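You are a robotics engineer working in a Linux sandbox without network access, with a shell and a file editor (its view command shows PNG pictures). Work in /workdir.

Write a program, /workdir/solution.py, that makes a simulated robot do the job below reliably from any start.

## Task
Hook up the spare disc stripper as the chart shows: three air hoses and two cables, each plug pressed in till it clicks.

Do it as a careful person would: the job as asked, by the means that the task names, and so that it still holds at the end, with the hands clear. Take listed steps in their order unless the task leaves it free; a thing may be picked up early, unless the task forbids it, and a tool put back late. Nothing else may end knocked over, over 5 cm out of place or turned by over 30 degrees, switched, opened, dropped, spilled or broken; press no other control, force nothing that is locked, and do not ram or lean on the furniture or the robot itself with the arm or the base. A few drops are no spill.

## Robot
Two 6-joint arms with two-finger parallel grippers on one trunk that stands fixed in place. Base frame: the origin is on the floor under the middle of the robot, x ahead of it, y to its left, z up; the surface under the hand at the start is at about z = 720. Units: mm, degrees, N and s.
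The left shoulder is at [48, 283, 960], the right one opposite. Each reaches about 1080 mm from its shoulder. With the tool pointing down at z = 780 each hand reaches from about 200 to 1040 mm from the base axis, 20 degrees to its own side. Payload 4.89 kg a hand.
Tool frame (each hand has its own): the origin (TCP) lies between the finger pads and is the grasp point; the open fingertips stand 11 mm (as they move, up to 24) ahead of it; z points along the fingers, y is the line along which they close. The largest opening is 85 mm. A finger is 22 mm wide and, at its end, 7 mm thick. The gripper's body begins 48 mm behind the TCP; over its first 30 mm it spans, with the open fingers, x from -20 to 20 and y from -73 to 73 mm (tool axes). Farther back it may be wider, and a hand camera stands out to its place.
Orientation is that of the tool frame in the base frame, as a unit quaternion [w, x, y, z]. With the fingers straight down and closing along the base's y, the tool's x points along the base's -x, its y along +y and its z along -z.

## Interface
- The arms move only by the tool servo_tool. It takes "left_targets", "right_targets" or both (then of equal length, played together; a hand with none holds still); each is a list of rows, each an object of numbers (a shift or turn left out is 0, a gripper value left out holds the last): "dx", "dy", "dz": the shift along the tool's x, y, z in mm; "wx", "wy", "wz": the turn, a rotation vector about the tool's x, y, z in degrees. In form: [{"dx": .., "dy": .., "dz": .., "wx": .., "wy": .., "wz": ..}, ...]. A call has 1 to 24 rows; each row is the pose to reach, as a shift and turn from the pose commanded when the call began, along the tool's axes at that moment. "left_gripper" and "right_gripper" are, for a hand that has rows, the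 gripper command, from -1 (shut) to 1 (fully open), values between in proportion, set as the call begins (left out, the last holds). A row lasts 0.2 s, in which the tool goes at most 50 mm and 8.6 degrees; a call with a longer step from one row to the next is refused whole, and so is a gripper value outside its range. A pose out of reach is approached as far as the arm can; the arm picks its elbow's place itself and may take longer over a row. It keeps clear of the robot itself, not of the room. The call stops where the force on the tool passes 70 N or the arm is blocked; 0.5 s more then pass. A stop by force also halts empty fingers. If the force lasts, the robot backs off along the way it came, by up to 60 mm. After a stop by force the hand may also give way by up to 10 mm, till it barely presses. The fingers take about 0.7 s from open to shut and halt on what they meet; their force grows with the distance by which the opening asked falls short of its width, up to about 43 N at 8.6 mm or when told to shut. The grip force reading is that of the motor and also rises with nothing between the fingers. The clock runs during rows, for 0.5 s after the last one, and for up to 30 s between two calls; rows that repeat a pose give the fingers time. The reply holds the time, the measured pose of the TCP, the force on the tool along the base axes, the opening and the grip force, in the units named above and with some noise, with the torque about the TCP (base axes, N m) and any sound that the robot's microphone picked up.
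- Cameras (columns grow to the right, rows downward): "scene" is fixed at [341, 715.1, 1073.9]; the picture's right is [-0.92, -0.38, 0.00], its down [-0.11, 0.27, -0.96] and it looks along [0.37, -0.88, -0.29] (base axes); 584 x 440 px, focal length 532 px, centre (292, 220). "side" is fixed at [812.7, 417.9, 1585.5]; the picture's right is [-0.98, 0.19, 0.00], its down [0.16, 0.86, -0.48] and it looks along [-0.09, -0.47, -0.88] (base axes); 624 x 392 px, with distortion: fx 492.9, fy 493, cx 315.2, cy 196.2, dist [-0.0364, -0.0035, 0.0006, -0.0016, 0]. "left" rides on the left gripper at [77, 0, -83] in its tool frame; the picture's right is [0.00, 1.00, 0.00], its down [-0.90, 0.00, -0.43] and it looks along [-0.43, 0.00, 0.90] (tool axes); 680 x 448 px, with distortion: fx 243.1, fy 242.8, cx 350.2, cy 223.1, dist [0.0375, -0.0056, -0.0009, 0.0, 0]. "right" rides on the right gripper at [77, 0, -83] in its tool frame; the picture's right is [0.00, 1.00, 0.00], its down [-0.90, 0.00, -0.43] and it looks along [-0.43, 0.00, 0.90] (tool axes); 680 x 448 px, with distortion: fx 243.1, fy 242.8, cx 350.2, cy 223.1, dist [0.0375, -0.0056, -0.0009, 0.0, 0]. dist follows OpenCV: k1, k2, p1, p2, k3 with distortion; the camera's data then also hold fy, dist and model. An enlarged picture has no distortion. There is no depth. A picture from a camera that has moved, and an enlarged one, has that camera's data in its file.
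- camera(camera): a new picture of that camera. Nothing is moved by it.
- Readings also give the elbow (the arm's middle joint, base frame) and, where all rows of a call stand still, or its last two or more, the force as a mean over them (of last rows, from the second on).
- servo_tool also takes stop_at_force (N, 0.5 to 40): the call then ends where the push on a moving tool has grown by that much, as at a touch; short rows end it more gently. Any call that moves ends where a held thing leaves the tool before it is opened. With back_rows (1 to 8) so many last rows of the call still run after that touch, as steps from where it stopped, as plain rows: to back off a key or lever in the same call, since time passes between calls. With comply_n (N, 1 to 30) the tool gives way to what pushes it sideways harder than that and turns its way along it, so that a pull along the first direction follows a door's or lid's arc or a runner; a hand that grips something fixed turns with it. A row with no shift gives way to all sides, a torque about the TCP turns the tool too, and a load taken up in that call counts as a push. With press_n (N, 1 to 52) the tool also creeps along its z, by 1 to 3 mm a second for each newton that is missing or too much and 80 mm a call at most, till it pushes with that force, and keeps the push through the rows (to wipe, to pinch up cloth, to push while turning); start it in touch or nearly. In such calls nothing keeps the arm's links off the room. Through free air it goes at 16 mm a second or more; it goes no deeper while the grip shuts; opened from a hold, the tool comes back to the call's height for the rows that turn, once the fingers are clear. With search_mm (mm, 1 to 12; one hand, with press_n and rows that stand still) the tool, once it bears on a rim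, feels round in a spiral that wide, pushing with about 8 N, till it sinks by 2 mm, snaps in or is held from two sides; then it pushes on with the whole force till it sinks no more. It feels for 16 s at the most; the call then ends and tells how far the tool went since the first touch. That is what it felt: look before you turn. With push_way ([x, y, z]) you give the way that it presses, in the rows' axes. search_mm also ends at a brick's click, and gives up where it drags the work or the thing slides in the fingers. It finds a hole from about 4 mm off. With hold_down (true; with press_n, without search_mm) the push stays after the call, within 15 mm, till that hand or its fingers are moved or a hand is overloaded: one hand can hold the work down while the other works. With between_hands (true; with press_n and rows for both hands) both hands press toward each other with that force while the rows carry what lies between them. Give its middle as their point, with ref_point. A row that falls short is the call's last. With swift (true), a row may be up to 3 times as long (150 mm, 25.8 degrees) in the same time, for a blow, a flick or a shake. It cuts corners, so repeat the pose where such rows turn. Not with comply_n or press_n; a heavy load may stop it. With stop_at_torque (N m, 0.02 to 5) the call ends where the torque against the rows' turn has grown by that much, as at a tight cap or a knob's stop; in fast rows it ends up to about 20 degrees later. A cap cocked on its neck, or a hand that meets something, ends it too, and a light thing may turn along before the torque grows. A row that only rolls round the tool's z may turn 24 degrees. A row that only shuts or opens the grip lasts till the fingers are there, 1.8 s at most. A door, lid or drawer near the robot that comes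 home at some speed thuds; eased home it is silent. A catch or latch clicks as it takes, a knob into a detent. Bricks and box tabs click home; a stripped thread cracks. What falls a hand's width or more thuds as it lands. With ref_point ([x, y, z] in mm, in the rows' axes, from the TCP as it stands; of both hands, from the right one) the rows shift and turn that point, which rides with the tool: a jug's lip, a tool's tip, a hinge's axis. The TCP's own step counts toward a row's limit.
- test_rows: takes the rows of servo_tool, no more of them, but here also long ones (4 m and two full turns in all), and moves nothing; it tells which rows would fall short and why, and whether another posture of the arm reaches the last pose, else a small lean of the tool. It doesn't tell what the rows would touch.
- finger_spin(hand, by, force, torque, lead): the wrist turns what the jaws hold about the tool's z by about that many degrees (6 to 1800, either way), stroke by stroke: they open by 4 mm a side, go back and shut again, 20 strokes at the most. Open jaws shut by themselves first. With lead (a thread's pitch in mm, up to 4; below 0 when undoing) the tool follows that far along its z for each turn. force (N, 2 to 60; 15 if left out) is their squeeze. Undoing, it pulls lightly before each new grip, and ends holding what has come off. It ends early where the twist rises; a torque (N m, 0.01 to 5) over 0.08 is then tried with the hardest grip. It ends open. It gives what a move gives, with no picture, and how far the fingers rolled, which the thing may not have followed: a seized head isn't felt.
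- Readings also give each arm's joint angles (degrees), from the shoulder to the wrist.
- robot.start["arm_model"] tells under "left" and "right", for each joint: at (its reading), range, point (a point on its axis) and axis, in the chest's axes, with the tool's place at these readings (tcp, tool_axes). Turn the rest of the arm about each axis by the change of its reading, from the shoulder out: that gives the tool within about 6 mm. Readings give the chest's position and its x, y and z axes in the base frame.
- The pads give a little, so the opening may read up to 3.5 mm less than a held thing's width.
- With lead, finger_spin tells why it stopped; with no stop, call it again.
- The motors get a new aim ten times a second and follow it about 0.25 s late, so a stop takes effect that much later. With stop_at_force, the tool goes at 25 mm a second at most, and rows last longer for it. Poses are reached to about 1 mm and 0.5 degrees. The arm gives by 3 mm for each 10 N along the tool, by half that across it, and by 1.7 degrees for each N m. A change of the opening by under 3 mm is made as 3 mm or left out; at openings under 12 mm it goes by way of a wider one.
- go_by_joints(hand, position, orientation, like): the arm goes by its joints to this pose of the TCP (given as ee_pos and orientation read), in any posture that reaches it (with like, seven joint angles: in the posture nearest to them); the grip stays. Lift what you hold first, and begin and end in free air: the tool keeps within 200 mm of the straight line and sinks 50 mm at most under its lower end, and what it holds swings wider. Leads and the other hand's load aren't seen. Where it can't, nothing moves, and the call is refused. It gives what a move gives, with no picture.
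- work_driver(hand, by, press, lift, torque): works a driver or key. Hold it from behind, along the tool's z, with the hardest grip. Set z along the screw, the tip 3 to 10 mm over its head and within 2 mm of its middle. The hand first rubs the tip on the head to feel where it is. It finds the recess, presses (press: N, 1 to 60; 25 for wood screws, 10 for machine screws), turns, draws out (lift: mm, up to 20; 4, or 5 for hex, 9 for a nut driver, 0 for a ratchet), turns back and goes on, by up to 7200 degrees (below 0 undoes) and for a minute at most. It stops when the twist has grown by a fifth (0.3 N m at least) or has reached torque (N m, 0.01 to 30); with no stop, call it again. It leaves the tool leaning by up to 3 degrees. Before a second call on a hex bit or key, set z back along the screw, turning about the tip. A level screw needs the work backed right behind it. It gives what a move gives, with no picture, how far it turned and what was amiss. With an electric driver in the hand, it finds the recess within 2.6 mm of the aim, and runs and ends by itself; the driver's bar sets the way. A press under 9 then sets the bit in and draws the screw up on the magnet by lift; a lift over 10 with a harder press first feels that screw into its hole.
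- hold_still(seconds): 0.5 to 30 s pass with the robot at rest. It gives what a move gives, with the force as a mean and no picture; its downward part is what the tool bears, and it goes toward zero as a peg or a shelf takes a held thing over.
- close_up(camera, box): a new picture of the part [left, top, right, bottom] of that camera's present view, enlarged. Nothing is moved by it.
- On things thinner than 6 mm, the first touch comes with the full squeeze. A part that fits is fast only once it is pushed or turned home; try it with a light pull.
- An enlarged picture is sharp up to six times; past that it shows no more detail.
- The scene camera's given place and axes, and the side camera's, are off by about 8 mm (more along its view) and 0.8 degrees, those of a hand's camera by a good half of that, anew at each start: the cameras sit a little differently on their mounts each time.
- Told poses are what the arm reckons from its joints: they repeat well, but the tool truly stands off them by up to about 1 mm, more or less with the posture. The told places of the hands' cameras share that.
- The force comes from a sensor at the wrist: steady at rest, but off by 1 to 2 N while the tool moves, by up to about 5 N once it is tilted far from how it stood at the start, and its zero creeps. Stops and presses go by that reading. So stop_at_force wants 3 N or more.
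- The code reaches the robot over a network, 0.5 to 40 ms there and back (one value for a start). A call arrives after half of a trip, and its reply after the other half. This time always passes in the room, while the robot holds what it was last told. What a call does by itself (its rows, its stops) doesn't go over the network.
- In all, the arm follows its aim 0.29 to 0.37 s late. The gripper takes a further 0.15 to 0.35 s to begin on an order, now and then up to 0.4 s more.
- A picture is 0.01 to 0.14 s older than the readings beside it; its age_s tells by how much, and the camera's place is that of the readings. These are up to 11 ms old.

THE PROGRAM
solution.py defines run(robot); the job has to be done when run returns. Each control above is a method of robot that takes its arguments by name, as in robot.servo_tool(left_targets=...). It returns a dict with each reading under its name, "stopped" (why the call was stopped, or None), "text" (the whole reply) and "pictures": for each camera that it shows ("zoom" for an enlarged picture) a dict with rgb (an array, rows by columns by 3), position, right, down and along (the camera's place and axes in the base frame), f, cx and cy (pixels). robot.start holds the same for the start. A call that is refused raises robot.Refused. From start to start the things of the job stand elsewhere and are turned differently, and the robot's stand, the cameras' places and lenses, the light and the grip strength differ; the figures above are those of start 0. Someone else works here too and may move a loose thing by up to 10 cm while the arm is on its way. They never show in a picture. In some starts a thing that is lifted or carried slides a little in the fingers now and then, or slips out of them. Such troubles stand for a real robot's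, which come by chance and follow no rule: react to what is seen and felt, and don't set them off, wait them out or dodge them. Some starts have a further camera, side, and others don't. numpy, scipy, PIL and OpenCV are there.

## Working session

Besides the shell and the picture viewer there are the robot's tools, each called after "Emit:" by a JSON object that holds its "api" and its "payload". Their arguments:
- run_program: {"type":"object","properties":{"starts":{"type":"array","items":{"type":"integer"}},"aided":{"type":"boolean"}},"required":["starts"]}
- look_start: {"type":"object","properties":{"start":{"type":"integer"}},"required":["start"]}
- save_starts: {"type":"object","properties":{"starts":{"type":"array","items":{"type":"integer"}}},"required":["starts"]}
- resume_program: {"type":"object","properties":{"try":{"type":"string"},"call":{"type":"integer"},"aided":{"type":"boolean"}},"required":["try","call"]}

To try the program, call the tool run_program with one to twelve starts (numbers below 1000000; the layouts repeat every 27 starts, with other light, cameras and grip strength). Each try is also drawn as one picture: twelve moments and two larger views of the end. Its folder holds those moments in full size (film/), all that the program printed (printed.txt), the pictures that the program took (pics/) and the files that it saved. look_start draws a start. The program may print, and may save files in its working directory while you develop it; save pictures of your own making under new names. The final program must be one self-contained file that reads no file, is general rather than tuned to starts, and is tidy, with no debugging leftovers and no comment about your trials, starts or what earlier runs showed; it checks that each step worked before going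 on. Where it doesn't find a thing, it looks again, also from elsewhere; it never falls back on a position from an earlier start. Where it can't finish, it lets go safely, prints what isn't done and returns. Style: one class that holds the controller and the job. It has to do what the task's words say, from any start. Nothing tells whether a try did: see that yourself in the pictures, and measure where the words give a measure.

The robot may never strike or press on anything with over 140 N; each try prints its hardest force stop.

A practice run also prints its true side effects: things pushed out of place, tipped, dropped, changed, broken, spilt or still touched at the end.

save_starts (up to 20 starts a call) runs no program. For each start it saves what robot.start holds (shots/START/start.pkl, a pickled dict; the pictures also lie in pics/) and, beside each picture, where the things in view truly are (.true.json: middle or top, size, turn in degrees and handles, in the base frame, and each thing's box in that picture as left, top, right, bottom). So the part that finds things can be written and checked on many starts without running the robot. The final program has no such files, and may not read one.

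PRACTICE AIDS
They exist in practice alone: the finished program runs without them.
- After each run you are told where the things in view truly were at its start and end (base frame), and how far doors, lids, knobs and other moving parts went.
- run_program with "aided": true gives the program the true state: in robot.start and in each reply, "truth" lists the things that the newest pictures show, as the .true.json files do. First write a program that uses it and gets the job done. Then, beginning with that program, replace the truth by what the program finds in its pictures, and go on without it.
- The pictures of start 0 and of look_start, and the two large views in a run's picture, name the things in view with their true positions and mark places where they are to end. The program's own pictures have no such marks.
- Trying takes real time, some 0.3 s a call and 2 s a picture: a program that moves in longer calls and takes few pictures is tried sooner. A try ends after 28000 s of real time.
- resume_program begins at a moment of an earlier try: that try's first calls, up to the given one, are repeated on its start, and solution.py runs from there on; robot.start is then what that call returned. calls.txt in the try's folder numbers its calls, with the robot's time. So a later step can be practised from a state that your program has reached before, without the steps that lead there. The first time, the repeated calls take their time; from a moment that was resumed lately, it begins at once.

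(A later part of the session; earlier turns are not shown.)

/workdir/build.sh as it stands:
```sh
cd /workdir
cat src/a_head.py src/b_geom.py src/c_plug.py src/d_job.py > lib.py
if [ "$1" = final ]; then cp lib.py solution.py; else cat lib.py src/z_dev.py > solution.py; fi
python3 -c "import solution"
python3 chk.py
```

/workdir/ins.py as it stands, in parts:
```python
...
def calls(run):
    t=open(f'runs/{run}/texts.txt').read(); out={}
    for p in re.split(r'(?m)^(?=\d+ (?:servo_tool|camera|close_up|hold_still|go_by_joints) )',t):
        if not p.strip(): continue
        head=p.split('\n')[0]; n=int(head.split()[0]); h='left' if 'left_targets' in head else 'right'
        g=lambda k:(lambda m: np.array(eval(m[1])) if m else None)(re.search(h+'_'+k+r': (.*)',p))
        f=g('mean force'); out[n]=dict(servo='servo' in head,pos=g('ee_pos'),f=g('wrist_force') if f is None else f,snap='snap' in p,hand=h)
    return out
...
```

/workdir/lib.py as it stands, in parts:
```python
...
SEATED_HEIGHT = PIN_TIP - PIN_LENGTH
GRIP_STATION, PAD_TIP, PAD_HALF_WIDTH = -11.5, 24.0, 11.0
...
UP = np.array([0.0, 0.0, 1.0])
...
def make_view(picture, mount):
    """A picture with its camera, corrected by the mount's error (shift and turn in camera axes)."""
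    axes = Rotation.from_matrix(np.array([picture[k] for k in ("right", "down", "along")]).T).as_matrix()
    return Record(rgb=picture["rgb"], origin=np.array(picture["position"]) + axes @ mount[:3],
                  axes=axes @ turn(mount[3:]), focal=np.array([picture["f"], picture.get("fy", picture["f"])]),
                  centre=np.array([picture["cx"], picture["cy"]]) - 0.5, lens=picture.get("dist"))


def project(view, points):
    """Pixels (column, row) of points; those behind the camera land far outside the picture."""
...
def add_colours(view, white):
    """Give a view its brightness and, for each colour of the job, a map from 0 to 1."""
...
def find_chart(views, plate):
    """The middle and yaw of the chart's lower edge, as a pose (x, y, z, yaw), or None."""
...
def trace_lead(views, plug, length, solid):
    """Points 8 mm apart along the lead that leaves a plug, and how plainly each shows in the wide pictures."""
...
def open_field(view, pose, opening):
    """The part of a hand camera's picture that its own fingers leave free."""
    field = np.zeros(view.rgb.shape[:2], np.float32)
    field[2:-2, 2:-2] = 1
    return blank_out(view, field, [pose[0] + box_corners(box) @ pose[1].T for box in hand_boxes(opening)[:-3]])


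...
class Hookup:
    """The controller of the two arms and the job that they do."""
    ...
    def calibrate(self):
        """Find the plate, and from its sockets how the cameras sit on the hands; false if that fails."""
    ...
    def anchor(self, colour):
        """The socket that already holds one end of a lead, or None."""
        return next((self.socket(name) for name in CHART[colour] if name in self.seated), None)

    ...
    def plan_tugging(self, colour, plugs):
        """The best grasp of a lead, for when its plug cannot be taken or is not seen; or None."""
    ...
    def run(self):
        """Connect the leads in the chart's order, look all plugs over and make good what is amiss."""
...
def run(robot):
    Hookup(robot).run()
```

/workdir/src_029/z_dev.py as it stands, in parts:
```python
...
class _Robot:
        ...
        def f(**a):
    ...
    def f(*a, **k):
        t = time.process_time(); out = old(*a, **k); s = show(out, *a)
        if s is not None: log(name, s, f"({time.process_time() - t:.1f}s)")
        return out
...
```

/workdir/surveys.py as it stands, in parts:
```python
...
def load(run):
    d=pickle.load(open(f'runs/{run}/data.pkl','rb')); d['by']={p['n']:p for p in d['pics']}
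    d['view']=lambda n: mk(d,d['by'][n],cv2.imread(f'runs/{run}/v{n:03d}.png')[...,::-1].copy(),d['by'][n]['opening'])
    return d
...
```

Emit:
{"api": "resume_program", "payload": {"try": "029_start767585", "call": 444}}

```text
start 767585: the program crashed; ended at 626 s after 0 calls; force stops 1, the hardest at 74 N; side effects: sr red is still touched; sr green is still touched; sr grey is still touched; picture: runs/030_start767585/film.png
truly, at the start (base frame, mm): blue hose middle [583.0, 13.0, 723.0]; blue hose plug middle [584.0, 183.0, 728.0], turned -1.0 degrees; blue hose plug middle [582.0, -157.0, 728.0], turned 180.0 degrees; red hose middle [790.0, -70.0, 723.0]; red hose plug middle [773.0, 113.0, 728.0], turned 1.0 degrees; red hose plug middle [806.0, -252.0, 728.0], turned -179.0 degrees; green hose middle [818.0, 74.0, 723.0]; green hose plug middle [821.0, 246.0, 728.0], turned 159.0 degrees; green hose plug middle [851.0, -103.0, 728.0], turned 3.0 degrees; grey cable middle [798.0, 71.0, 728.0]; grey cable plug middle [874.0, 249.0, 728.0], turned 150.0 degrees; grey cable plug middle [773.0, -121.0, 728.0], turned -2.0 degrees; yellow cable middle [959.0, 84.0, 723.0]; yellow cable plug middle [957.0, 239.0, 728.0], turned -177.0 degrees; yellow cable plug middle [961.0, -71.0, 728.0], turned -8.0 degrees
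truly, at the end (base frame, mm): blue hose middle [665.0, 189.0, 773.0]; blue hose plug middle [698.0, 174.0, 763.0], turned 0.0 degrees; blue hose plug middle [676.0, 250.0, 757.0], turned 165.0 degrees; red hose middle [742.0, 11.0, 824.0]; red hose plug middle [699.0, 129.0, 766.0], turned 16.0 degrees; red hose plug middle [698.0, -32.0, 765.0], turned 165.0 degrees; green hose middle [738.0, -19.0, 842.0]; green hose plug middle [699.0, 88.0, 766.0], turned -16.0 degrees; green hose plug middle [698.0, -78.0, 765.0], turned 172.0 degrees; grey cable middle [712.0, 18.0, 833.0]; grey cable plug middle [708.0, 14.0, 748.0], turned 67.0 degrees; grey cable plug middle [698.0, 46.0, 763.0], turned -169.0 degrees; yellow cable middle [958.0, 84.0, 723.0]; yellow cable plug middle [958.0, 239.0, 728.0], turned -89.0 degrees; yellow cable plug middle [957.0, -71.0, 728.0], turned -168.0 degrees; hook-up chart middle [1097.0, 16.0, 853.0], turned -87.0 degrees
['left_ee_pos: [755.5, 14.2, 865.6]', 'left_wrist_force: [-4.2, 7.1, -3.5]', 'left_opening: 3.6', 'right_ee_pos: [479.4, -539.3, 1021.7]', 'right_wrist_force: [0.3, 0.1, -0.3]', 'right_opening: 85.3', 'stops so far: 1, the hardest at 74 N', 'stopped in row 16 (left hand): the force on the tool passed its limit at 74 N (the readings are from after the stop); the commanded pose is now the measured one']
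Traceback (most recent call last):
  File "solution.py", line 4, in run
    raise SystemError
SystemError
```

Emit:
{"api": "save_starts", "payload": {"starts": [767585,63800,393693,674226]}}

```text
shots/767585: start.pkl, pics/000_scene.true.json, pics/000_right.true.json, pics/000_left.true.json, pics/000_side.true.json
shots/63800: start.pkl, pics/000_scene.true.json, pics/000_right.true.json, pics/000_left.true.json, pics/000_side.true.json
shots/393693: start.pkl, pics/000_scene.true.json, pics/000_right.true.json, pics/000_left.true.json, pics/000_side.true.json
shots/674226: start.pkl, pics/000_scene.true.json, pics/000_right.true.json, pics/000_left.true.json, pics/000_side.true.json
```

```bash
cd /workdir && sh build.sh && cat > fin.py <<'E'
# state and views of a final-build run, rebuilt from its pictures
from lib import *
import json,glob,pickle,os
def files(run):
    C=[l.split() for l in open(f'runs/{run}/calls.txt')]
    F=sorted((f for f in glob.glob(f'runs/{run}/pics/*.json') if '/000_' not in f),key=lambda f:int(f.split('/')[-1].split('_')[0]))
    return dict(zip([int(c[0]) for c in C if c[3]!='servo_tool'],F))
def pic(f):
    p=json.load(open(f)); p['rgb']=cv2.imread(f[:-4]+'png')[...,::-1].copy(); return p
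def fjob(run):
    F=files(run); S=pickle.load(open(f"shots/{run.split('start')[1]}/start.pkl",'rb')); J=Hookup(Record(start=S))
    def view(n):
        p=pic(F[n]); h=F[n].split('_')[-1][:-5]; v0=make_view(S['pictures'][h],np.zeros(6)); v=make_view(p,np.zeros(6)); R=v.axes@v0.axes.T
        pose=(v.origin+R@(J.start_poses[h][0]-v0.origin),R@J.start_poses[h][1])
        v=add_colours(make_view(p,J.mounts[h]),J.white[h]); v.open=open_field(v,pose,83); return v
    cache=f'runs/{run}/cal.pkl'
    if not os.path.exists(cache):
        it=iter(sorted(F)); J.move_both=lambda *a:True; J.picture=lambda h:pic(F[next(it)])
        J.calibrate(); J.chart=find_chart([view(17),view(18)],J.plate); del J.move_both,J.picture
        pickle.dump({k:v for k,v in vars(J).items() if k not in('robot','reply','views')},open(cache,'wb'))
    vars(J).update(pickle.load(open(cache,'rb')))
    return J,view,[n for n in F if 'zoom' not in F[n]]
def save(J,run,n):
    pickle.dump({k:v for k,v in vars(J).items() if k not in('robot','reply','views')},open(f'runs/{run}/state_{n}.pkl','wb'))
E
cat > t18.py <<'E'
from fin import *
import sys
np.set_printoptions(suppress=True,precision=0,linewidth=200)
J,view,W=fjob('029_start767585'); T=[]
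for last,seated in ((317,'AIR P A SHUT B OPEN COIL'),(430,'AIR P A SHUT B OPEN COIL'),(594,'AIR P SHUT OPEN COIL')):
    J.seated=set(seated.split()); J.views=[view(n) for n in [n for n in W if n<=last][-10:]]; J.tried=[]
    root=Record(colour='grey',centre=J.anchor('grey')+SEATED_HEIGHT*UP,axis=-UP)
    P,pl=trace_lead(J.views,root,340,J.solid); G=[]
    for k in range(3):
        g=J.plan_tugging('grey',[])
        if g: G.append(g.plug.centre+GRIP_STATION*g.plug.axis); J.tried.append(g.plug.centre); print(last,G[-1],g.overhang,round(g.cost))
    for v in (J.views[0],J.views[4],J.views[9]):
        c=project(v,np.array([715,0,770.])); s=3.5; M=np.array([[s,0,320-s*c[0]],[0,s,240-s*c[1]]]); im=cv2.warpAffine(v.rgb[...,::-1],M,(640,480),flags=cv2.INTER_CUBIC)
        for q,l in zip(project(v,P)*s+M[:,2],pl): cv2.circle(im,tuple(q.astype(int)),2,(0,255,255) if l>0.2 else (255,0,255),-1)
        for q in G: cv2.circle(im,tuple((project(v,q)*s+M[:,2]).astype(int)),9,(255,255,0),1)
        T.append(im)
cv2.imwrite('tmp/m.png',np.vstack([np.hstack(T[i:i+3]) for i in range(0,len(T),3)]))
E
python3 t18.py
```

```text
1417 lines
317 [777.  82. 752.] 111 48
317 [773.  68. 745.] 95 49
317 [783.  95. 759.] 127 57
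430 [764. -91. 744.] 31 65
430 [762. -80. 755.] 47 86
430 [764.  -7. 728.] 127 94
594 [ 746. -147.  726.] 95 95
594 [ 741. -162.  730.] 79 96
594 [ 758. -118.  725.] 127 107
```

View /workdir/tmp/m.png

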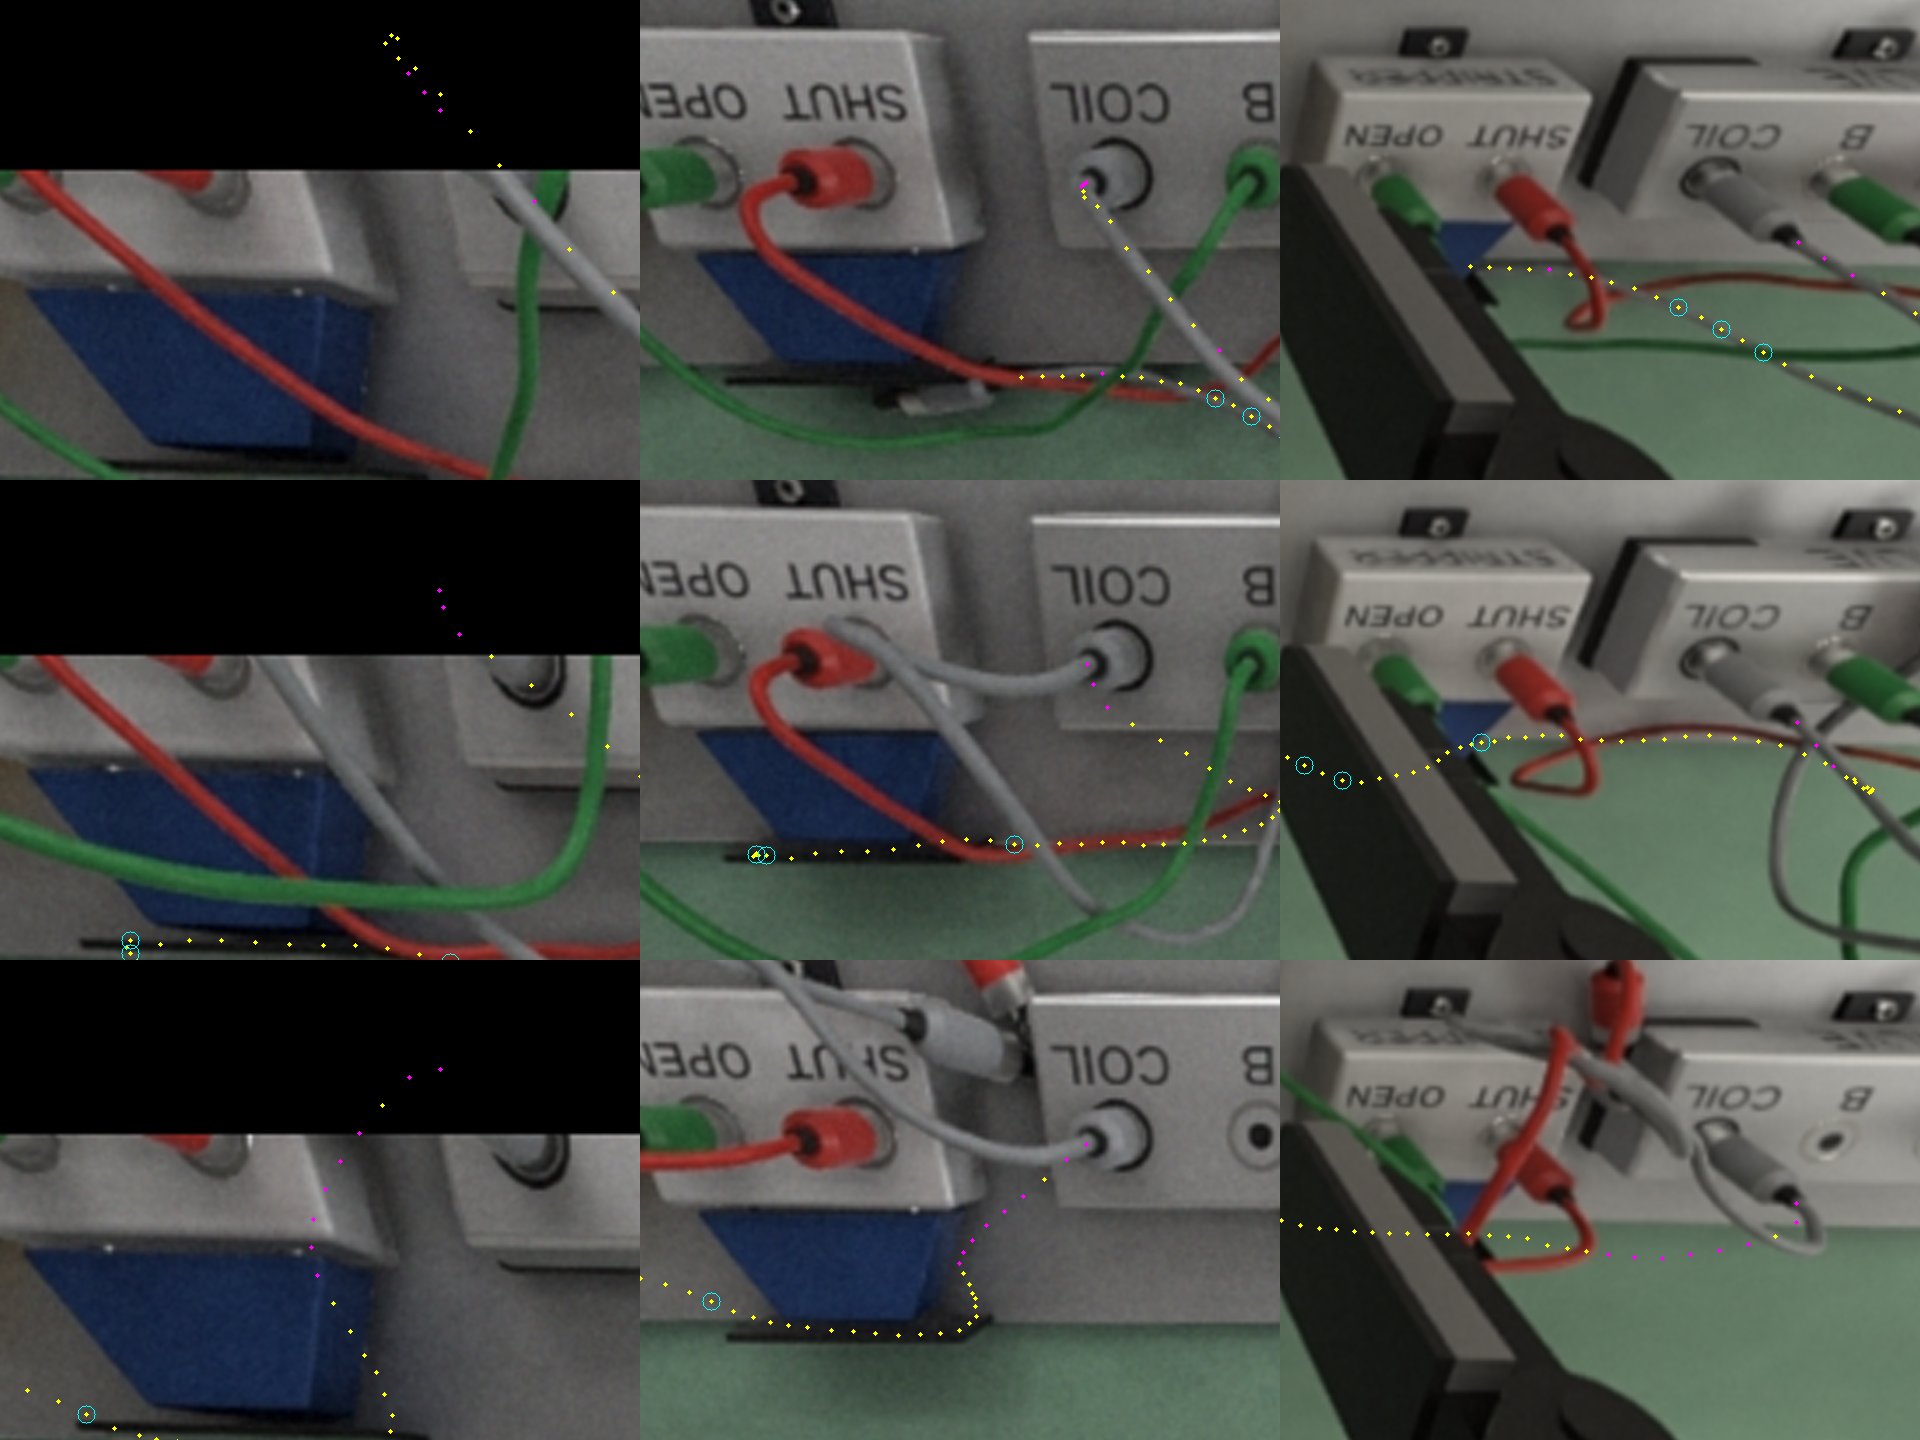

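```bash
cd /workdir && cp final_029.py solution.py && diff -rq src src_029; wc -l src/*.py && cat src/a_head.py
```

```text
   86 src/a_head.py
  237 src/b_geom.py
  416 src/c_plug.py
  677 src/d_job.py
   92 src/z_dev.py
 1508 total
"""Hook up the spare disc stripper: three air hoses and two cables, ten plugs in all.

The hand cameras find the plate and are calibrated on its sockets. Each plug is found where it
lies, taken with the hand leaning by 45 degrees, stood upright, measured in the fingers and pressed
into its socket till it clicks. A plug that cannot be taken that way is first laid somewhere better,
if need be by its lead. At the end every plug is looked at, and one that is not home is done again.
Units are mm, degrees and N; places are in the base frame unless they are called local (plate frame).
"""
import functools
import itertools
from types import SimpleNamespace as Record

import cv2
import numpy as np
from scipy import ndimage
from scipy.optimize import least_squares
from scipy.spatial.transform import Rotation

# The chart: each lead with its two sockets.
CHART = {
    "blue": ("AIR", "P"),
    "red": ("A", "SHUT"),
    "green": ("B", "OPEN"),
    "grey": ("COIL", "OUT"),
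    "yellow": ("EYE", "IN"),
}
COLOUR_OF = {name: colour for colour, names in CHART.items() for name in names}
CABLES = ("grey", "yellow")
LEAD_LENGTH = {"blue": 290, "red": 320, "green": 320, "grey": 340, "yellow": 260}

# The plate in its own frame: y runs along the row of sockets, x to the back, z up from the bench.
SOCKETS = {
    "AIR": (-22, 200, 28), "P": (0, 124, 34), "A": (0, 82, 34), "B": (0, 40, 34),
    "COIL": (0, -4, 34), "SHUT": (0, -82, 36), "OPEN": (0, -128, 36),
    "OUT": (0, -202, 32), "IN": (0, -248, 32), "EYE": (0, -315, 61),
}
TOWARD_MATE = {a: np.sign(SOCKETS[b][1] - SOCKETS[a][1]) for pair in CHART.values() for a, b in (pair, pair[::-1])}
# Solid parts as (x from, x to, y from, y to, top).
PLATE = (-83, 67, -361, 262, 4)
BLOCKS = [
    (-52, 42, 179, 221, 28), (-3, 33, 182, 218, 41), (-39, 21, -29, 147, 34),
    (-38, 21, -151, -59, 36), (21, 58, -142, -68, 34), (57, 62, -144, -66, 44),
    (-38, 20, -271, -179, 32), (-38, 20, -336, -293, 61),
]
PAINTED_BLOCKS = {"blue": BLOCKS[4:5], "yellow": BLOCKS[6:7]}
FITTINGS = [
    (-65, 52, 188, 213, 11), (-50, 33, 48, 72, 11), (-50, -38, -117, -93, 11),
    (-50, 33, -238, -213, 11), (-50, 33, -330, -305, 11),
    (-77, -65, 243, 255, 10), (49, 61, 243, 255, 10),
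    (-77, -65, -355, -343, 10), (49, 61, -355, -343, 10),
]

CHART_HALF_WIDTH = 210
CHART_SLOPE = np.array([0.574, 0.0, 0.819])

# A plug's radius along its axis, from the lead's end to the collar; its pin runs on to PIN_TIP.
PLUG_PROFILE = [(-27, 2.9), (-22.01, 3.9), (-22, 5.0), (-19, 7.8), (1, 7.8), (1.01, 7.5), (9, 7.5)]
PIN_TIP, PIN_LENGTH, BODY_MIDDLE, BODY_RADIUS = 22.0, 13.0, -9.0, 7.9
SEATED_HEIGHT = PIN_TIP - PIN_LENGTH
GRIP_STATION, PAD_TIP, PAD_HALF_WIDTH = -11.5, 24.0, 11.0

# Ways to take a plug or its lead, as (cost, lean, depth, camera side), and the rolls about its axis.
PLUGGING_STYLES = [(abs(lean - 45) / 2 + 8 * (6.5 - depth), lean, depth, 1)
                   for lean in (45, 53, 37) for depth in (6.5, 5.5, 4.5)]
SHIFTING_STYLES = [(abs(lean - 90) / 6 + 5 * (6.5 - depth), lean, depth, side)
                   for lean in range(45, 136, 15) for depth in (6.5, 4.5, 2.5) for side in (1, -1)]
TUGGING_STYLES = [(abs(lean - 90) / 4 + 12 - depth, lean, depth, side)
                  for lean in (90, 65, 115) for depth in (12, 0.8) for side in (1, -1)]
ROLLS = (0, -5, 5, -12, 12, -25, 25, -45, 45, -70, 70, -100, 100, -135, 135)

FRONT_LOOKOUT, BACK_LOOKOUT, FURTHER_LOOKOUTS = (-50, 170), (160, 170), [(60, 120), (70, 350), (-130, 250)]
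INSPECTION_LOOKOUTS = [(-70, 150, 140, 0, -45), (-50, 210, 190, -20, -25), (-70, 130, 120, 0, -50)]
HOVER = 32  # how far over its seat a plug is lined up
HOME_GAP = 1.5  # a plug that stands farther out than this has not clicked
SWEEPS = [(-22, 28), (16, -45)]  # strokes of the pin across a socket, along the plate's x
UPWARD_GIVE, SIDEWAYS_GIVE = 0.48, 0.3  # mm for each N on the leaning hand

HANDS = ("left", "right")
SIDE = {"left": 1, "right": -1}
ARM_BASE = np.array([60.0, 420.0, 960.0])
BENCH_Z = 720.0
UP = np.array([0.0, 0.0, 1.0])
FINGERS_DOWN = np.diag([-1.0, 1.0, -1.0])
STAND_STILL = [{"dz": 0}] * 3
```

```bash
cd /workdir && sed -n 1,480p src/d_job.py
```

```text
# ---------------------------------------------------------------- the robot and its job

def cheapest(grasps):
    return min(grasps, key=lambda grasp: grasp.cost, default=None)


class Hookup:
    """The controller of the two arms and the job that they do."""

    def __init__(self, robot):
        self.robot = robot
        self.reply = robot.start
        self.start_poses = {hand: self.pose(hand) for hand in HANDS}
        self.mounts = {hand: np.zeros(6) for hand in HANDS}
        self.white = {}
        self.plate = self.chart = None
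        self.views = []
        self.seated = set()
        self.tried = []
        self.popped = False

    # ------------------------------------------------------------ moving

    def pose(self, hand):
        w, x, y, z = self.reply[hand + "_orientation"]
        return np.array(self.reply[hand + "_ee_pos"], float), Rotation.from_quat([x, y, z, w]).as_matrix()

    def opening(self, hand):
        return self.reply[hand + "_opening"]

    def holds_plug(self, hand):
        return abs(self.opening(hand) - 2 * BODY_RADIUS) < 2.5

    def force(self, hand):
        return np.array(self.reply.get(hand + "_mean force") or self.reply[hand + "_wrist_force"], float)

    def heard(self, sound):
        return sound in self.reply["text"].partition("heard:")[2]

    def servo(self, **arguments):
        """One call of the arms; false if it was refused, stopped or fell short."""
        try:
            self.reply = self.robot.servo_tool(**arguments)
        except self.robot.Refused:
            return False
        self.popped |= self.heard("pop")
        return not self.reply["stopped"] and "out of reach" not in self.reply["text"]

    def follow(self, paths, **options):
        """Lead each hand through its list of poses; false if something stopped it."""
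        count = max(map(len, paths.values()))
        for first in range(0, count, 24):
            rows = {}
            for hand, path in paths.items():
                position, axes = self.pose(hand)
                poses = [path[min(i, len(path) - 1)] for i in range(first, min(count, first + 24))]
                steps = [np.r_[(p - position) @ axes, turn_vector(axes.T @ a)].tolist() for p, a in poses]
                rows[hand + "_targets"] = [dict(zip(("dx", "dy", "dz", "wx", "wy", "wz"), s)) for s in steps]
            if not self.servo(**rows, **options):
                return False
        return True

    def move(self, hand, *goals, step=45.0, **options):
        return self.follow({hand: route(hand, [self.pose(hand), *goals], step)}, **options)

    def move_both(self, *goals):
        """Move both hands, wide open, through goals that each give a pose for both."""
        paths = {hand: route(hand, [self.pose(hand)] + [goal[hand] for goal in goals + goals[-1:]]) for hand in HANDS}
        return self.follow(paths, left_gripper=1, right_gripper=1)

    def grip(self, hand, opening):
        self.servo(**{hand + "_targets": STAND_STILL, hand + "_gripper": opening / 42.5 - 1})

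    def park(self, hand):
        goal = np.array([480.0, SIDE[hand] * 540, 1020]), tool_axes()
        if np.linalg.norm(goal[0] - self.pose(hand)[0]) > 20:
            self.move(hand, goal)

    def let_go(self, hand, way):
        """Open the fingers, draw them clear along the given way and bring the hand up on its own side."""
        self.grip(hand, 27)
        clear = shifted(self.pose(hand), 45 * way)
        self.move(hand, clear, step=15)
        self.move(hand, overhead(clear), self.lookouts(0)[hand])

    # ------------------------------------------------------------ looking

    def lookouts(self, x, y=170, z=230, yaw=0, lean=0):
        """Mirrored poses of both hands over the plate, y counted from the middle of its sockets."""
        return {hand: (plate_to_base(self.plate, [x, SIDE[hand] * y - 50, z]),
                       tool_axes(self.plate[3] + SIDE[hand] * yaw, (0, lean, 0))) for hand in HANDS}

    def picture(self, hand):
        return self.robot.camera(camera=hand)["pictures"][hand]

    def view(self, hand, picture):
        view = add_colours(make_view(picture, self.mounts[hand]), self.white[hand])
        view.open = open_field(view, self.pose(hand), self.opening(hand) - 2)
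        return view

    def close_up(self, hand, point, radius):
        """An enlarged view of what lies within the radius of a point, or None if it is out of sight."""
        wide = make_view(self.robot.start["pictures"][hand], self.mounts[hand])
        position, axes = self.pose(hand)
        start_position, start_axes = self.start_poses[hand]
        at_start = start_position + start_axes @ ((point - position) @ axes)
        size = np.array(wide.rgb.shape[1::-1])
        pixel = project(wide, at_start)
        if np.any(abs(pixel - size / 2) > size / 2 - 10):
            return None
        reach = radius * wide.focal[0] / ((at_start - wide.origin) @ wide.axes[:, 2])
        half = size * np.clip(reach / size[1], 1 / 12, 1 / 2)
        middle = np.clip(pixel, half, size - half)
        box = np.rint(np.r_[middle - half, middle + half]).astype(int).tolist()
        return self.view(hand, self.robot.close_up(camera=hand, box=box)["pictures"]["zoom"])

    def socket(self, name):
        return plate_to_base(self.plate, SOCKETS[name])

    def calibrate(self):
        """Find the plate, and from its sockets how the cameras sit on the hands; false if that fails."""
        for x, y, z in ((677, 170, 950), (620, 260, 1000), (760, 200, 1000)):
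            self.move_both({hand: (np.array([x, SIDE[hand] * y, z], float), tool_axes()) for hand in HANDS})
            pictures = {hand: self.picture(hand) for hand in HANDS}
            for hand in HANDS:
                if self.plate is None:
                    self.plate = find_plate(make_view(pictures[hand], self.mounts[hand]))
            if self.plate is not None:
                break
        else:
            return False
        first_pictures, sightings, error = pictures, [], np.inf
        for place in (None, (40, 170, 140, 0, 15), (0, 200, 160, -75), (0, 210, 160, 75), (-10, 170, 150, 0, -45)):
            if place:
                self.move_both(self.lookouts(*place))
                pictures = {hand: self.picture(hand) for hand in HANDS}
            for hand, picture in pictures.items():
                found = find_sockets(make_view(picture, self.mounts[hand]), {n: self.socket(n) for n in SOCKETS}, 19)
                if found:
                    sightings.append((hand, picture, found))
                    self.plate, self.mounts, error = adjust(self.plate, self.mounts, sightings)
        for hand, picture in first_pictures.items():
            self.white[hand] = white_of(make_view(picture, self.mounts[hand]), self.plate)
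        return error < 1.5

    def survey(self, x, y):
        """Take a wide picture with each hand from a lookout."""
        self.move_both(self.lookouts(x, y))
        return [self.view(hand, self.picture(hand)) for hand in HANDS]

    def guess_plugs(self, views, colour):
        """Where loose plugs of a colour may lie, the likeliest first and no place twice."""
        anchors = self.seated.intersection(CHART[colour])

        def allowed(points):
            free = self.clearance(points) > 2
            for name in anchors:
                free &= np.linalg.norm(points - self.socket(name), axis=-1) < LEAD_LENGTH[colour] + 40
            return free

        guesses, lookalikes = [], PAINTED_BLOCKS.get(colour, []) + [seated_box(name) for name in anchors]
        for guess in plug_guesses(views, colour, self.plate, allowed, lookalikes):
            known = [other.centre for other in guesses]
            if guess.likeness > 0.35 and self.is_loose(guess) and not near(guess.centre, known, 20):
                guesses.append(guess)
        return guesses

    def is_loose(self, plug):
        places = [self.socket(name) + height * UP for name in self.seated for height in (10, 20, 30)]
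        return self.clearance(plug.centre) > 1 and not near(plug.centre, places, 13)

    def find_plugs(self, colour, count):
        """Up to so many loose plugs of a colour, each confirmed in enlarged pictures."""
        plugs, self.views = [], []
        lookouts = [BACK_LOOKOUT, FRONT_LOOKOUT][::-1 if colour == "blue" else 1] + FURTHER_LOOKOUTS
        for number, lookout in enumerate(lookouts):
            views = self.survey(*lookout)
            self.views += views
            for guess in self.guess_plugs(views, colour)[:count + 3]:
                known = [plug.centre for plug in plugs]
                if len(plugs) < count and not near(guess.centre, known, 14):
                    plug = self.confirm(guess)
                    if plug and self.is_loose(plug) and not near(plug.centre, known, 14):
                        plugs.append(plug)
            if len(plugs) == count or (plugs and number):
                break
        return plugs

    def confirm(self, guess):
        """The plug that enlarged pictures from both hands show at a guess, or None."""
        views = [view for view in (self.close_up(hand, guess.centre, 42) for hand in HANDS) if view]
        fits = [fit for fit in (measure_plug(view, guess) for view in views) if fit]
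        if not fits:
            return None
        best = max(fits, key=lambda fit: fit.support)
        fits += [measure_plug(view, best) for view in views if view.origin is not best.eye]
        seconds = [fit for fit in fits if fit and fit.eye is not best.eye
                   and angle_between(fit.axis, best.axis) < 20 and np.linalg.norm(fit.centre - best.centre) < 20]
        if seconds and best.support > 0.55:
            return fuse([best, max(seconds, key=lambda fit: fit.support)])
        return fuse([best]) if best.support > 0.68 else None

    def look_again(self, hand, plug):
        """A plug as the nearby hand now sees it, or None."""
        view = self.close_up(hand, plug.centre, 42)
        fit = view and measure_plug(view, plug)
        if not fit or angle_between(fit.axis, plug.axis) > 40:
            return None
        unmoved = np.linalg.norm(np.cross(fit.centre - plug.centre, unit(fit.centre - fit.eye))) < 2
        return fuse([fit] + plug.fits if unmoved else [fit])

    def look_in_hand(self, grasp):
        """Measure how the plug now sits between the fingers; returns it as seen there, or None."""
        position, axes = self.pose(grasp.hand)
        view = self.holds_plug(grasp.hand) and self.close_up(
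            grasp.hand, position + axes @ (grasp.held.centre - 3 * grasp.held.axis), 31)
        held = view and measure_held(view, (position, axes), grasp.plug.colour, grasp.held)
        grasp.held = held or grasp.held
        return held or None

    # ------------------------------------------------------------ room to move

    def clearance(self, points):
        """The distance of points from the bench, the stripper, its seated plugs and the chart."""
        plugs = [seated_box(name) for name in self.seated]
        gaps = box_distance(base_to_plate(self.plate, points), [PLATE] + BLOCKS + FITTINGS + plugs)
        if self.chart is not None:
            local = base_to_plate(self.chart, points)
            before = local @ np.cross(CHART_SLOPE, [0, 1, 0])
            gaps = np.minimum(gaps, np.maximum(before, abs(local[..., 1]) - CHART_HALF_WIDTH - 8) - 4)
        return np.minimum(gaps, points[..., 2] - BENCH_Z)

    def solid(self, points):
        """Where no lead can be; well in front of the plate one may hang down over the bench's edge."""
        return (self.clearance(points) < 0) & (base_to_plate(self.plate, points)[..., 0] > PLATE[0] - 80)

    def has_room(self, hand, poses, opening):
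        """Whether the arm reaches these poses with the hand clear of everything solid."""
        arms = [posture(hand, *pose) for pose in poses]
        if not all(arm.reaches for arm in arms):
            return False
        corners = np.concatenate([arm.corners for arm in arms])
        if (SIDE[hand] * np.r_[corners, [p for p, _ in poses]][:, 1]).min() < -300:
            return False
        return self.clearance(corners).min() > 60 and all(
            self.clearance(position + hand_points(opening) @ axes.T).min() > 1.1 for position, axes in poses)

    def clutter(self, points):
        """For points near the bench: 0 where a wide picture shows it or the plate bare, up to 1 where none does."""
        on_plate = box_distance(base_to_plate(self.plate, points) * [1, 1, 0], [PLATE])
        bare = np.zeros(points.shape[:-1])
        for view in self.views:
            pixels = project(view, points)
            match = (sample(view.maps["grey"], pixels) * (on_plate < 3)
                     + sample(view.maps["bench"], pixels) * (on_plate > -3))
            bare = np.maximum(bare, np.minimum(match, 1) * sample(view.open, pixels))
        return 1 - bare

    # ------------------------------------------------------------ planning

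    def anchor(self, colour):
        """The socket that already holds one end of a lead, or None."""
        return next((self.socket(name) for name in CHART[colour] if name in self.seated), None)

    def grasps(self, plug, styles, radius=BODY_RADIUS, openings=(22,)):
        """The ways to take a plug, or a thinner piece of lead, in these styles that have room; the best first."""
        steepness, anchor = abs(plug.axis[2]), self.anchor(plug.colour)
        outward = -heading(self.plate[3]) if anchor is None else unit(plug.centre - anchor)
        _, top, across = plug_frame(plug.axis, UP if steepness < 0.9 else outward).T
        grasps = []
        for opening in openings:
            spots = [plug.centre + (GRIP_STATION + s) * plug.axis + side * t * across - radius / 2 * top
                     for s in (-6, 0, 6) for t in np.linspace(radius + 4, opening / 2 + 8, 4) for side in (-1, 1)]
            crowding = 150 * self.clutter(np.array(spots)).mean() + (openings[0] - opening)
            for (cost, lean, depth, camera_side), roll in itertools.product(styles, ROLLS):
                held, to_wrist = hold(lean, depth, camera_side), heading(roll)[:2] @ [top, across]
                pose = tool_pose(held, plug.centre, plug.axis, to_wrist)
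                cost += crowding + abs(roll) * (1 - 0.85 * steepness)
                grasps += [Record(plug=plug, hand=hand, held=held, to_wrist=to_wrist, pose=pose, opening=opening,
                                  cost=cost - SIDE[hand] * plug.centre[1] / 100, socket=None, overhang=0, aim=plug)
                           for hand in HANDS if pose[1][2, 2] < -0.35]
        for grasp in sorted(grasps, key=lambda grasp: grasp.cost):
            arm = posture(grasp.hand, *grasp.pose)
            if arm.reaches and abs(arm.roll) < 163:
                way_in = [shifted(grasp.pose, gap * grasp.to_wrist) for gap in (0, 10, 25, 45)]
                if self.has_room(grasp.hand, way_in + [overhead(way_in[-1])], grasp.opening):
                    yield grasp

    def seating_pose(self, grasp):
        """The tool pose with the held plug home in its socket, or None."""
        for yaw in (0, -15, 15, -30, 30):
            pose = tool_pose(grasp.held, self.socket(grasp.socket) + SEATED_HEIGHT * UP, -UP,
                             -heading(self.plate[3] + SIDE[grasp.hand] * yaw))
            if self.has_room(grasp.hand, [shifted(pose, gap * UP) for gap in (4, 70)], 27):
                return pose
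        return None

    def trouble(self, plug, name, other):
        """How badly the other, loose plug of a lead would be placed once this one is in the named socket."""
        offset = (other.centre - self.socket(name)) * [1, 1, 0]
        distance, span = np.linalg.norm(offset), LEAD_LENGTH[plug.colour] - 60
        local = base_to_plate(self.plate, self.socket(name) + offset * span / distance) * [1, 1, 0]
        overtaken = (plug.centre - other.centre)[1] * offset[1] > 0
        coiled = local[0] > 0 and offset[1] * TOWARD_MATE[name] < 0.3 * distance
        return ((0.05 if local[0] > 0 else 0.2) * max(distance - span, 0) + 0.2 * max(span - distance, 0)
                + max(45 - box_distance(local, BLOCKS), 0) + 0.4 * max(-130 - local[0], 0)
                + 10 * overtaken + 40 * coiled)

    def would_coil(self, grasp):
        """Whether a second plug would go from the far side of the first up to a higher socket.

        That twists the lead into a coil, which then gets under the plug.
        """
        plug, anchor = grasp.plug, self.anchor(grasp.plug.colour)
        return (anchor is not None and self.socket(grasp.socket)[2] > anchor[2] + 20
                and plug.centre[0] > self.plate[0] and plug.axis[1] * TOWARD_MATE[grasp.socket] > 0)

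    def setbacks(self, plug):
        return sum(np.linalg.norm(plug.centre - place) < 15 for place in self.tried)

    def plan_plugging(self, plugs, names):
        """The best grasp from which a plug goes straight into one of the sockets, or None."""
        plans = []
        for plug, name in itertools.product(plugs, names):
            if self.setbacks(plug) < 2:
                for grasp in itertools.islice(self.grasps(plug, PLUGGING_STYLES), 12):
                    grasp.socket = name
                    if self.seating_pose(grasp):
                        grasp.cost += 40 * self.setbacks(plug) + ((plug.centre - self.socket(name))[1] / 70) ** 2
                        grasp.cost += sum(self.trouble(plug, name, other) for other in plugs if other is not plug)
                        plans.append(grasp)
                        break
        return cheapest(plans)

    def resting_pose(self, grasp, start):
        """A tool pose that lays a plug down near the grasp's aim, clear and easy to take (or None), and its cost."""
        hand, plug, roll = grasp.hand, grasp.aim, posture(grasp.hand, *start).roll
        places = level_grid([40, -50, BODY_RADIUS], 180, 480, 12).reshape(-1, 3)
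        places = plate_to_base(self.plate, places[box_distance(places * [1, 1, 0], [PLATE]) > 25])
        moves, anchor = np.linalg.norm(places - plug.centre, axis=1), self.anchor(plug.colour)
        good = (moves > 30) & (moves < 420)
        if anchor is not None:
            good &= abs(np.linalg.norm(places - anchor, axis=1) - LEAD_LENGTH[plug.colour] + 90) < 35
        if not good.any():
            return None, np.inf
        places, moves = places[good], moves[good]
        mate_side = sum(TOWARD_MATE[name] for name in self.seated.intersection(CHART[plug.colour]))
        patch = level_grid([-8, 0, -5], 30, 28, 4)[::3].reshape(-1, 3)
        costs, angles = [], np.arange(-120, 121, 15.0)
        for angle in angles:
            axis = heading(angle)
            trail = (places - 120 * axis) - (plug.centre - 120 * plug.axis)
            if anchor is None:
                strain = 0.5 * np.linalg.norm(trail, axis=1) + 1.5 * np.maximum(-trail @ plug.axis, 0)
                strain += angle_between(axis, plug.axis)
            else:
                strain = 200 * np.linalg.norm(unit(places - anchor) - axis, axis=1) + 400 * (angle * mate_side <= 0)
            crowding = self.clutter(places[:, None] + patch @ turn([0, 0, angle]).T).mean(1)
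            costs.append(1500 * crowding + 0.4 * moves + strain)
        for index in np.argsort(costs, axis=None)[:3000]:
            axis, centre = heading(angles[index // len(places)]), places[index % len(places)]
            position, axes = tool_pose(grasp.held, centre - grasp.overhang * axis + 0.5 * UP, axis, UP)
            position[2] = max(position[2], BENCH_Z + 1 - (hand_points(27) @ axes[2]).min())
            if (abs(posture(hand, position, axes).roll - roll) < 180
                    and self.has_room(hand, [(position + gap * UP, axes) for gap in (1, 60)], 27)):
                takes = [tool_pose(hold(45, 6.5), centre + [20, 0, 0], turn([0, 0, a]) @ axis, UP) for a in (-18, 18)]
                if any(self.has_room(taker, takes, 28) for taker in HANDS):
                    return (position, axes), np.ravel(costs)[index]
        return None, np.inf

    def plan_shifting(self, plugs):
        """The best grasp with which to lay a plug somewhere better, or None."""
        plans = {}
        for number, plug in enumerate(plugs):
            if self.setbacks(plug) < 4:
                for grasp in itertools.islice(self.grasps(plug, SHIFTING_STYLES), 30):
                    plans.setdefault((number, grasp.hand, grasp.held.axis[0] > 0), grasp)
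        for grasp in plans.values():
            grasp.cost += 40 * self.setbacks(grasp.plug) + self.resting_pose(grasp, grasp.pose)[1] / 5
        return cheapest(grasp for grasp in plans.values() if grasp.cost < np.inf)

    def plan_drawing(self, plugs):
        """Where only one plug of a loose lead lies on the bench: the grasp that draws the other out by it."""
        places = [base_to_plate(self.plate, plug.centre) * [1, 1, 0] for plug in plugs]
        free = [(plug, place) for plug, place in zip(plugs, places) if box_distance(place, [PLATE]) > 0]
        if len(free) != 1:
            return None
        plug, (x, y, _) = free[0]
        way = np.sign(plug.centre[1] - trace_lead(self.views, plug, 160, self.solid)[0][-1, 1])
        goal = plate_to_base(self.plate, [200 if x > 0 else -130, y + 230 * way, BODY_RADIUS])
        plans = []
        for grasp in itertools.islice(self.grasps(plug, SHIFTING_STYLES), 12):
            grasp.aim = Record(colour=plug.colour, centre=goal, axis=heading(80 * way))
            if rest := self.resting_pose(grasp, grasp.pose)[0]:
                grasp.cost += np.linalg.norm(rest[0] - goal) / 5
                plans.append(grasp)
        return cheapest(plans)

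    def plan_tugging(self, colour, plugs):
        """The best grasp of a lead, for when its plug cannot be taken or is not seen; or None."""
        if len(self.views) < 6:
            self.views += self.survey(*FURTHER_LOOKOUTS[0])
        traces = [trace_lead(self.views, plug, 140, self.solid) for plug in plugs]
        if not plugs and self.anchor(colour) is not None:
            root = Record(colour=colour, centre=self.anchor(colour) + SEATED_HEIGHT * UP, axis=-UP)
            points, plainness = trace_lead(self.views, root, LEAD_LENGTH[colour], self.solid)
            traces = [(points[:10:-1], plainness[:10:-1])]
        plans = []
        for points, plainness in traces:
            plainness[points[:, 2] < BENCH_Z - 3] = 0
            points[:, 2] = np.maximum(points[:, 2], BENCH_Z + 2)
            for i in range(2, len(points) - 1, 2):
                axis, doubt = unit(points[i - 1] - points[i + 1]), 1 - plainness[i - 1:i + 2].min()
                piece = Record(colour=colour, centre=points[i] - GRIP_STATION * axis, axis=axis)
                grasp = doubt < 0.8 and next(self.grasps(piece, TUGGING_STYLES, 2, (28, 17)), None)
                if grasp:
                    grasp.overhang = 8 * i + 15
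                    grasp.aim = Record(colour=colour, centre=piece.centre + grasp.overhang * axis, axis=axis)
                    grasp.cost += 0.3 * grasp.overhang + 80 * doubt + 40 * self.setbacks(piece)
                    plans.append(grasp)
        return cheapest(plans)

    # ------------------------------------------------------------ handling plugs

    def approach(self, grasp):
        """Clear the other arm away and bring the hand, opened just enough, close over its grasp."""
        self.park(HANDS[grasp.hand == "left"])
        above = shifted(grasp.pose, 45 * grasp.to_wrist)
        return self.move(grasp.hand, overhead(above), above, **{grasp.hand + "_gripper": grasp.opening / 42.5 - 1})

    def pick(self, grasp):
        """Take a plug, following it by eye until the fingers stand round it; false if it is not in them."""
        hand, roll = grasp.hand, posture(grasp.hand, *grasp.pose).roll
        plug = self.approach(grasp) and self.look_again(hand, grasp.plug)
        if not plug:
            return False
        for _ in range(3):
            grasp.pose = tool_pose(grasp.held, plug.centre, plug.axis, grasp.to_wrist)
            way_in = [shifted(grasp.pose, gap * grasp.to_wrist) for gap in (18, 2.5)]
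            if abs(posture(hand, *grasp.pose).roll - roll) > 90 or not self.has_room(hand, way_in, grasp.opening):
                return False
            if (self.pose(hand)[0] - grasp.pose[0]) @ grasp.to_wrist > 25:
                self.move(hand, way_in[0], step=15)
            self.move(hand, grasp.pose, step=4, stop_at_force=6)
            before, plug = plug, self.look_again(hand, plug)
            if not plug or abs((plug.centre - before.centre) @ before.axis) < 2.5:
                break
        if (self.pose(hand)[0] - grasp.pose[0]) @ grasp.to_wrist > BODY_RADIUS:
            self.tried.append(grasp.plug.centre)
            return False
        self.grip(hand, 0)
        return self.opening(hand) > 10 and self.move(hand, shifted(self.pose(hand), 45 * grasp.to_wrist), step=12)

    def slackened(self, grasp, pose):
        """A pose drawn in toward the lead's seated plug, so far that the lead does not pull on it."""
        anchor = self.anchor(grasp.plug.colour)
        if anchor is None:
            return pose
        offset = pose[0] + pose[1] @ grasp.held.centre - (anchor + 40 * UP)
        reach = np.sqrt(max((LEAD_LENGTH[grasp.plug.colour] - grasp.overhang) ** 2 - offset[2] ** 2, 0))
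        return shifted(pose, min(reach - np.hypot(*offset[:2]), 0) * unit(offset * [1, 1, 0]))

    def lay_down(self, grasp):
        """Lay a held plug, or one that hangs on its held lead, on a clear spot or back where it was; let go."""
        hand, start = grasp.hand, self.pose(grasp.hand)
        if self.opening(hand) > 1.2:
            rest = self.resting_pose(grasp, start)[0] or grasp.pose
            touchdown = shifted(rest, 0.4 * grasp.overhang * rest[1] @ grasp.held.axis)
            line = base_to_plate(self.plate, np.linspace(start[0], rest[0], 30)) * [1, 1, 0]
            height = BENCH_Z + min((130 if box_distance(line, BLOCKS).min() < 25 else 65) + 0.9 * grasp.overhang, 175)
            raised = [self.slackened(grasp, (np.r_[(0.85 * a[0] + 0.15 * b[0])[:2], max(height, a[0][2])], a[1]))
                      for a, b in ((start, rest), (touchdown, start))]
            if self.move(hand, *raised, shifted(rest, 12 * UP), step=18):
                self.move(hand, rest, step=4, stop_at_force=5)
        self.let_go(hand, UP)

    def tug(self, grasp):
        """Take a lead near its loose plug and lay that end somewhere better."""
        hand = grasp.hand
        self.tried.append(grasp.plug.centre)
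```

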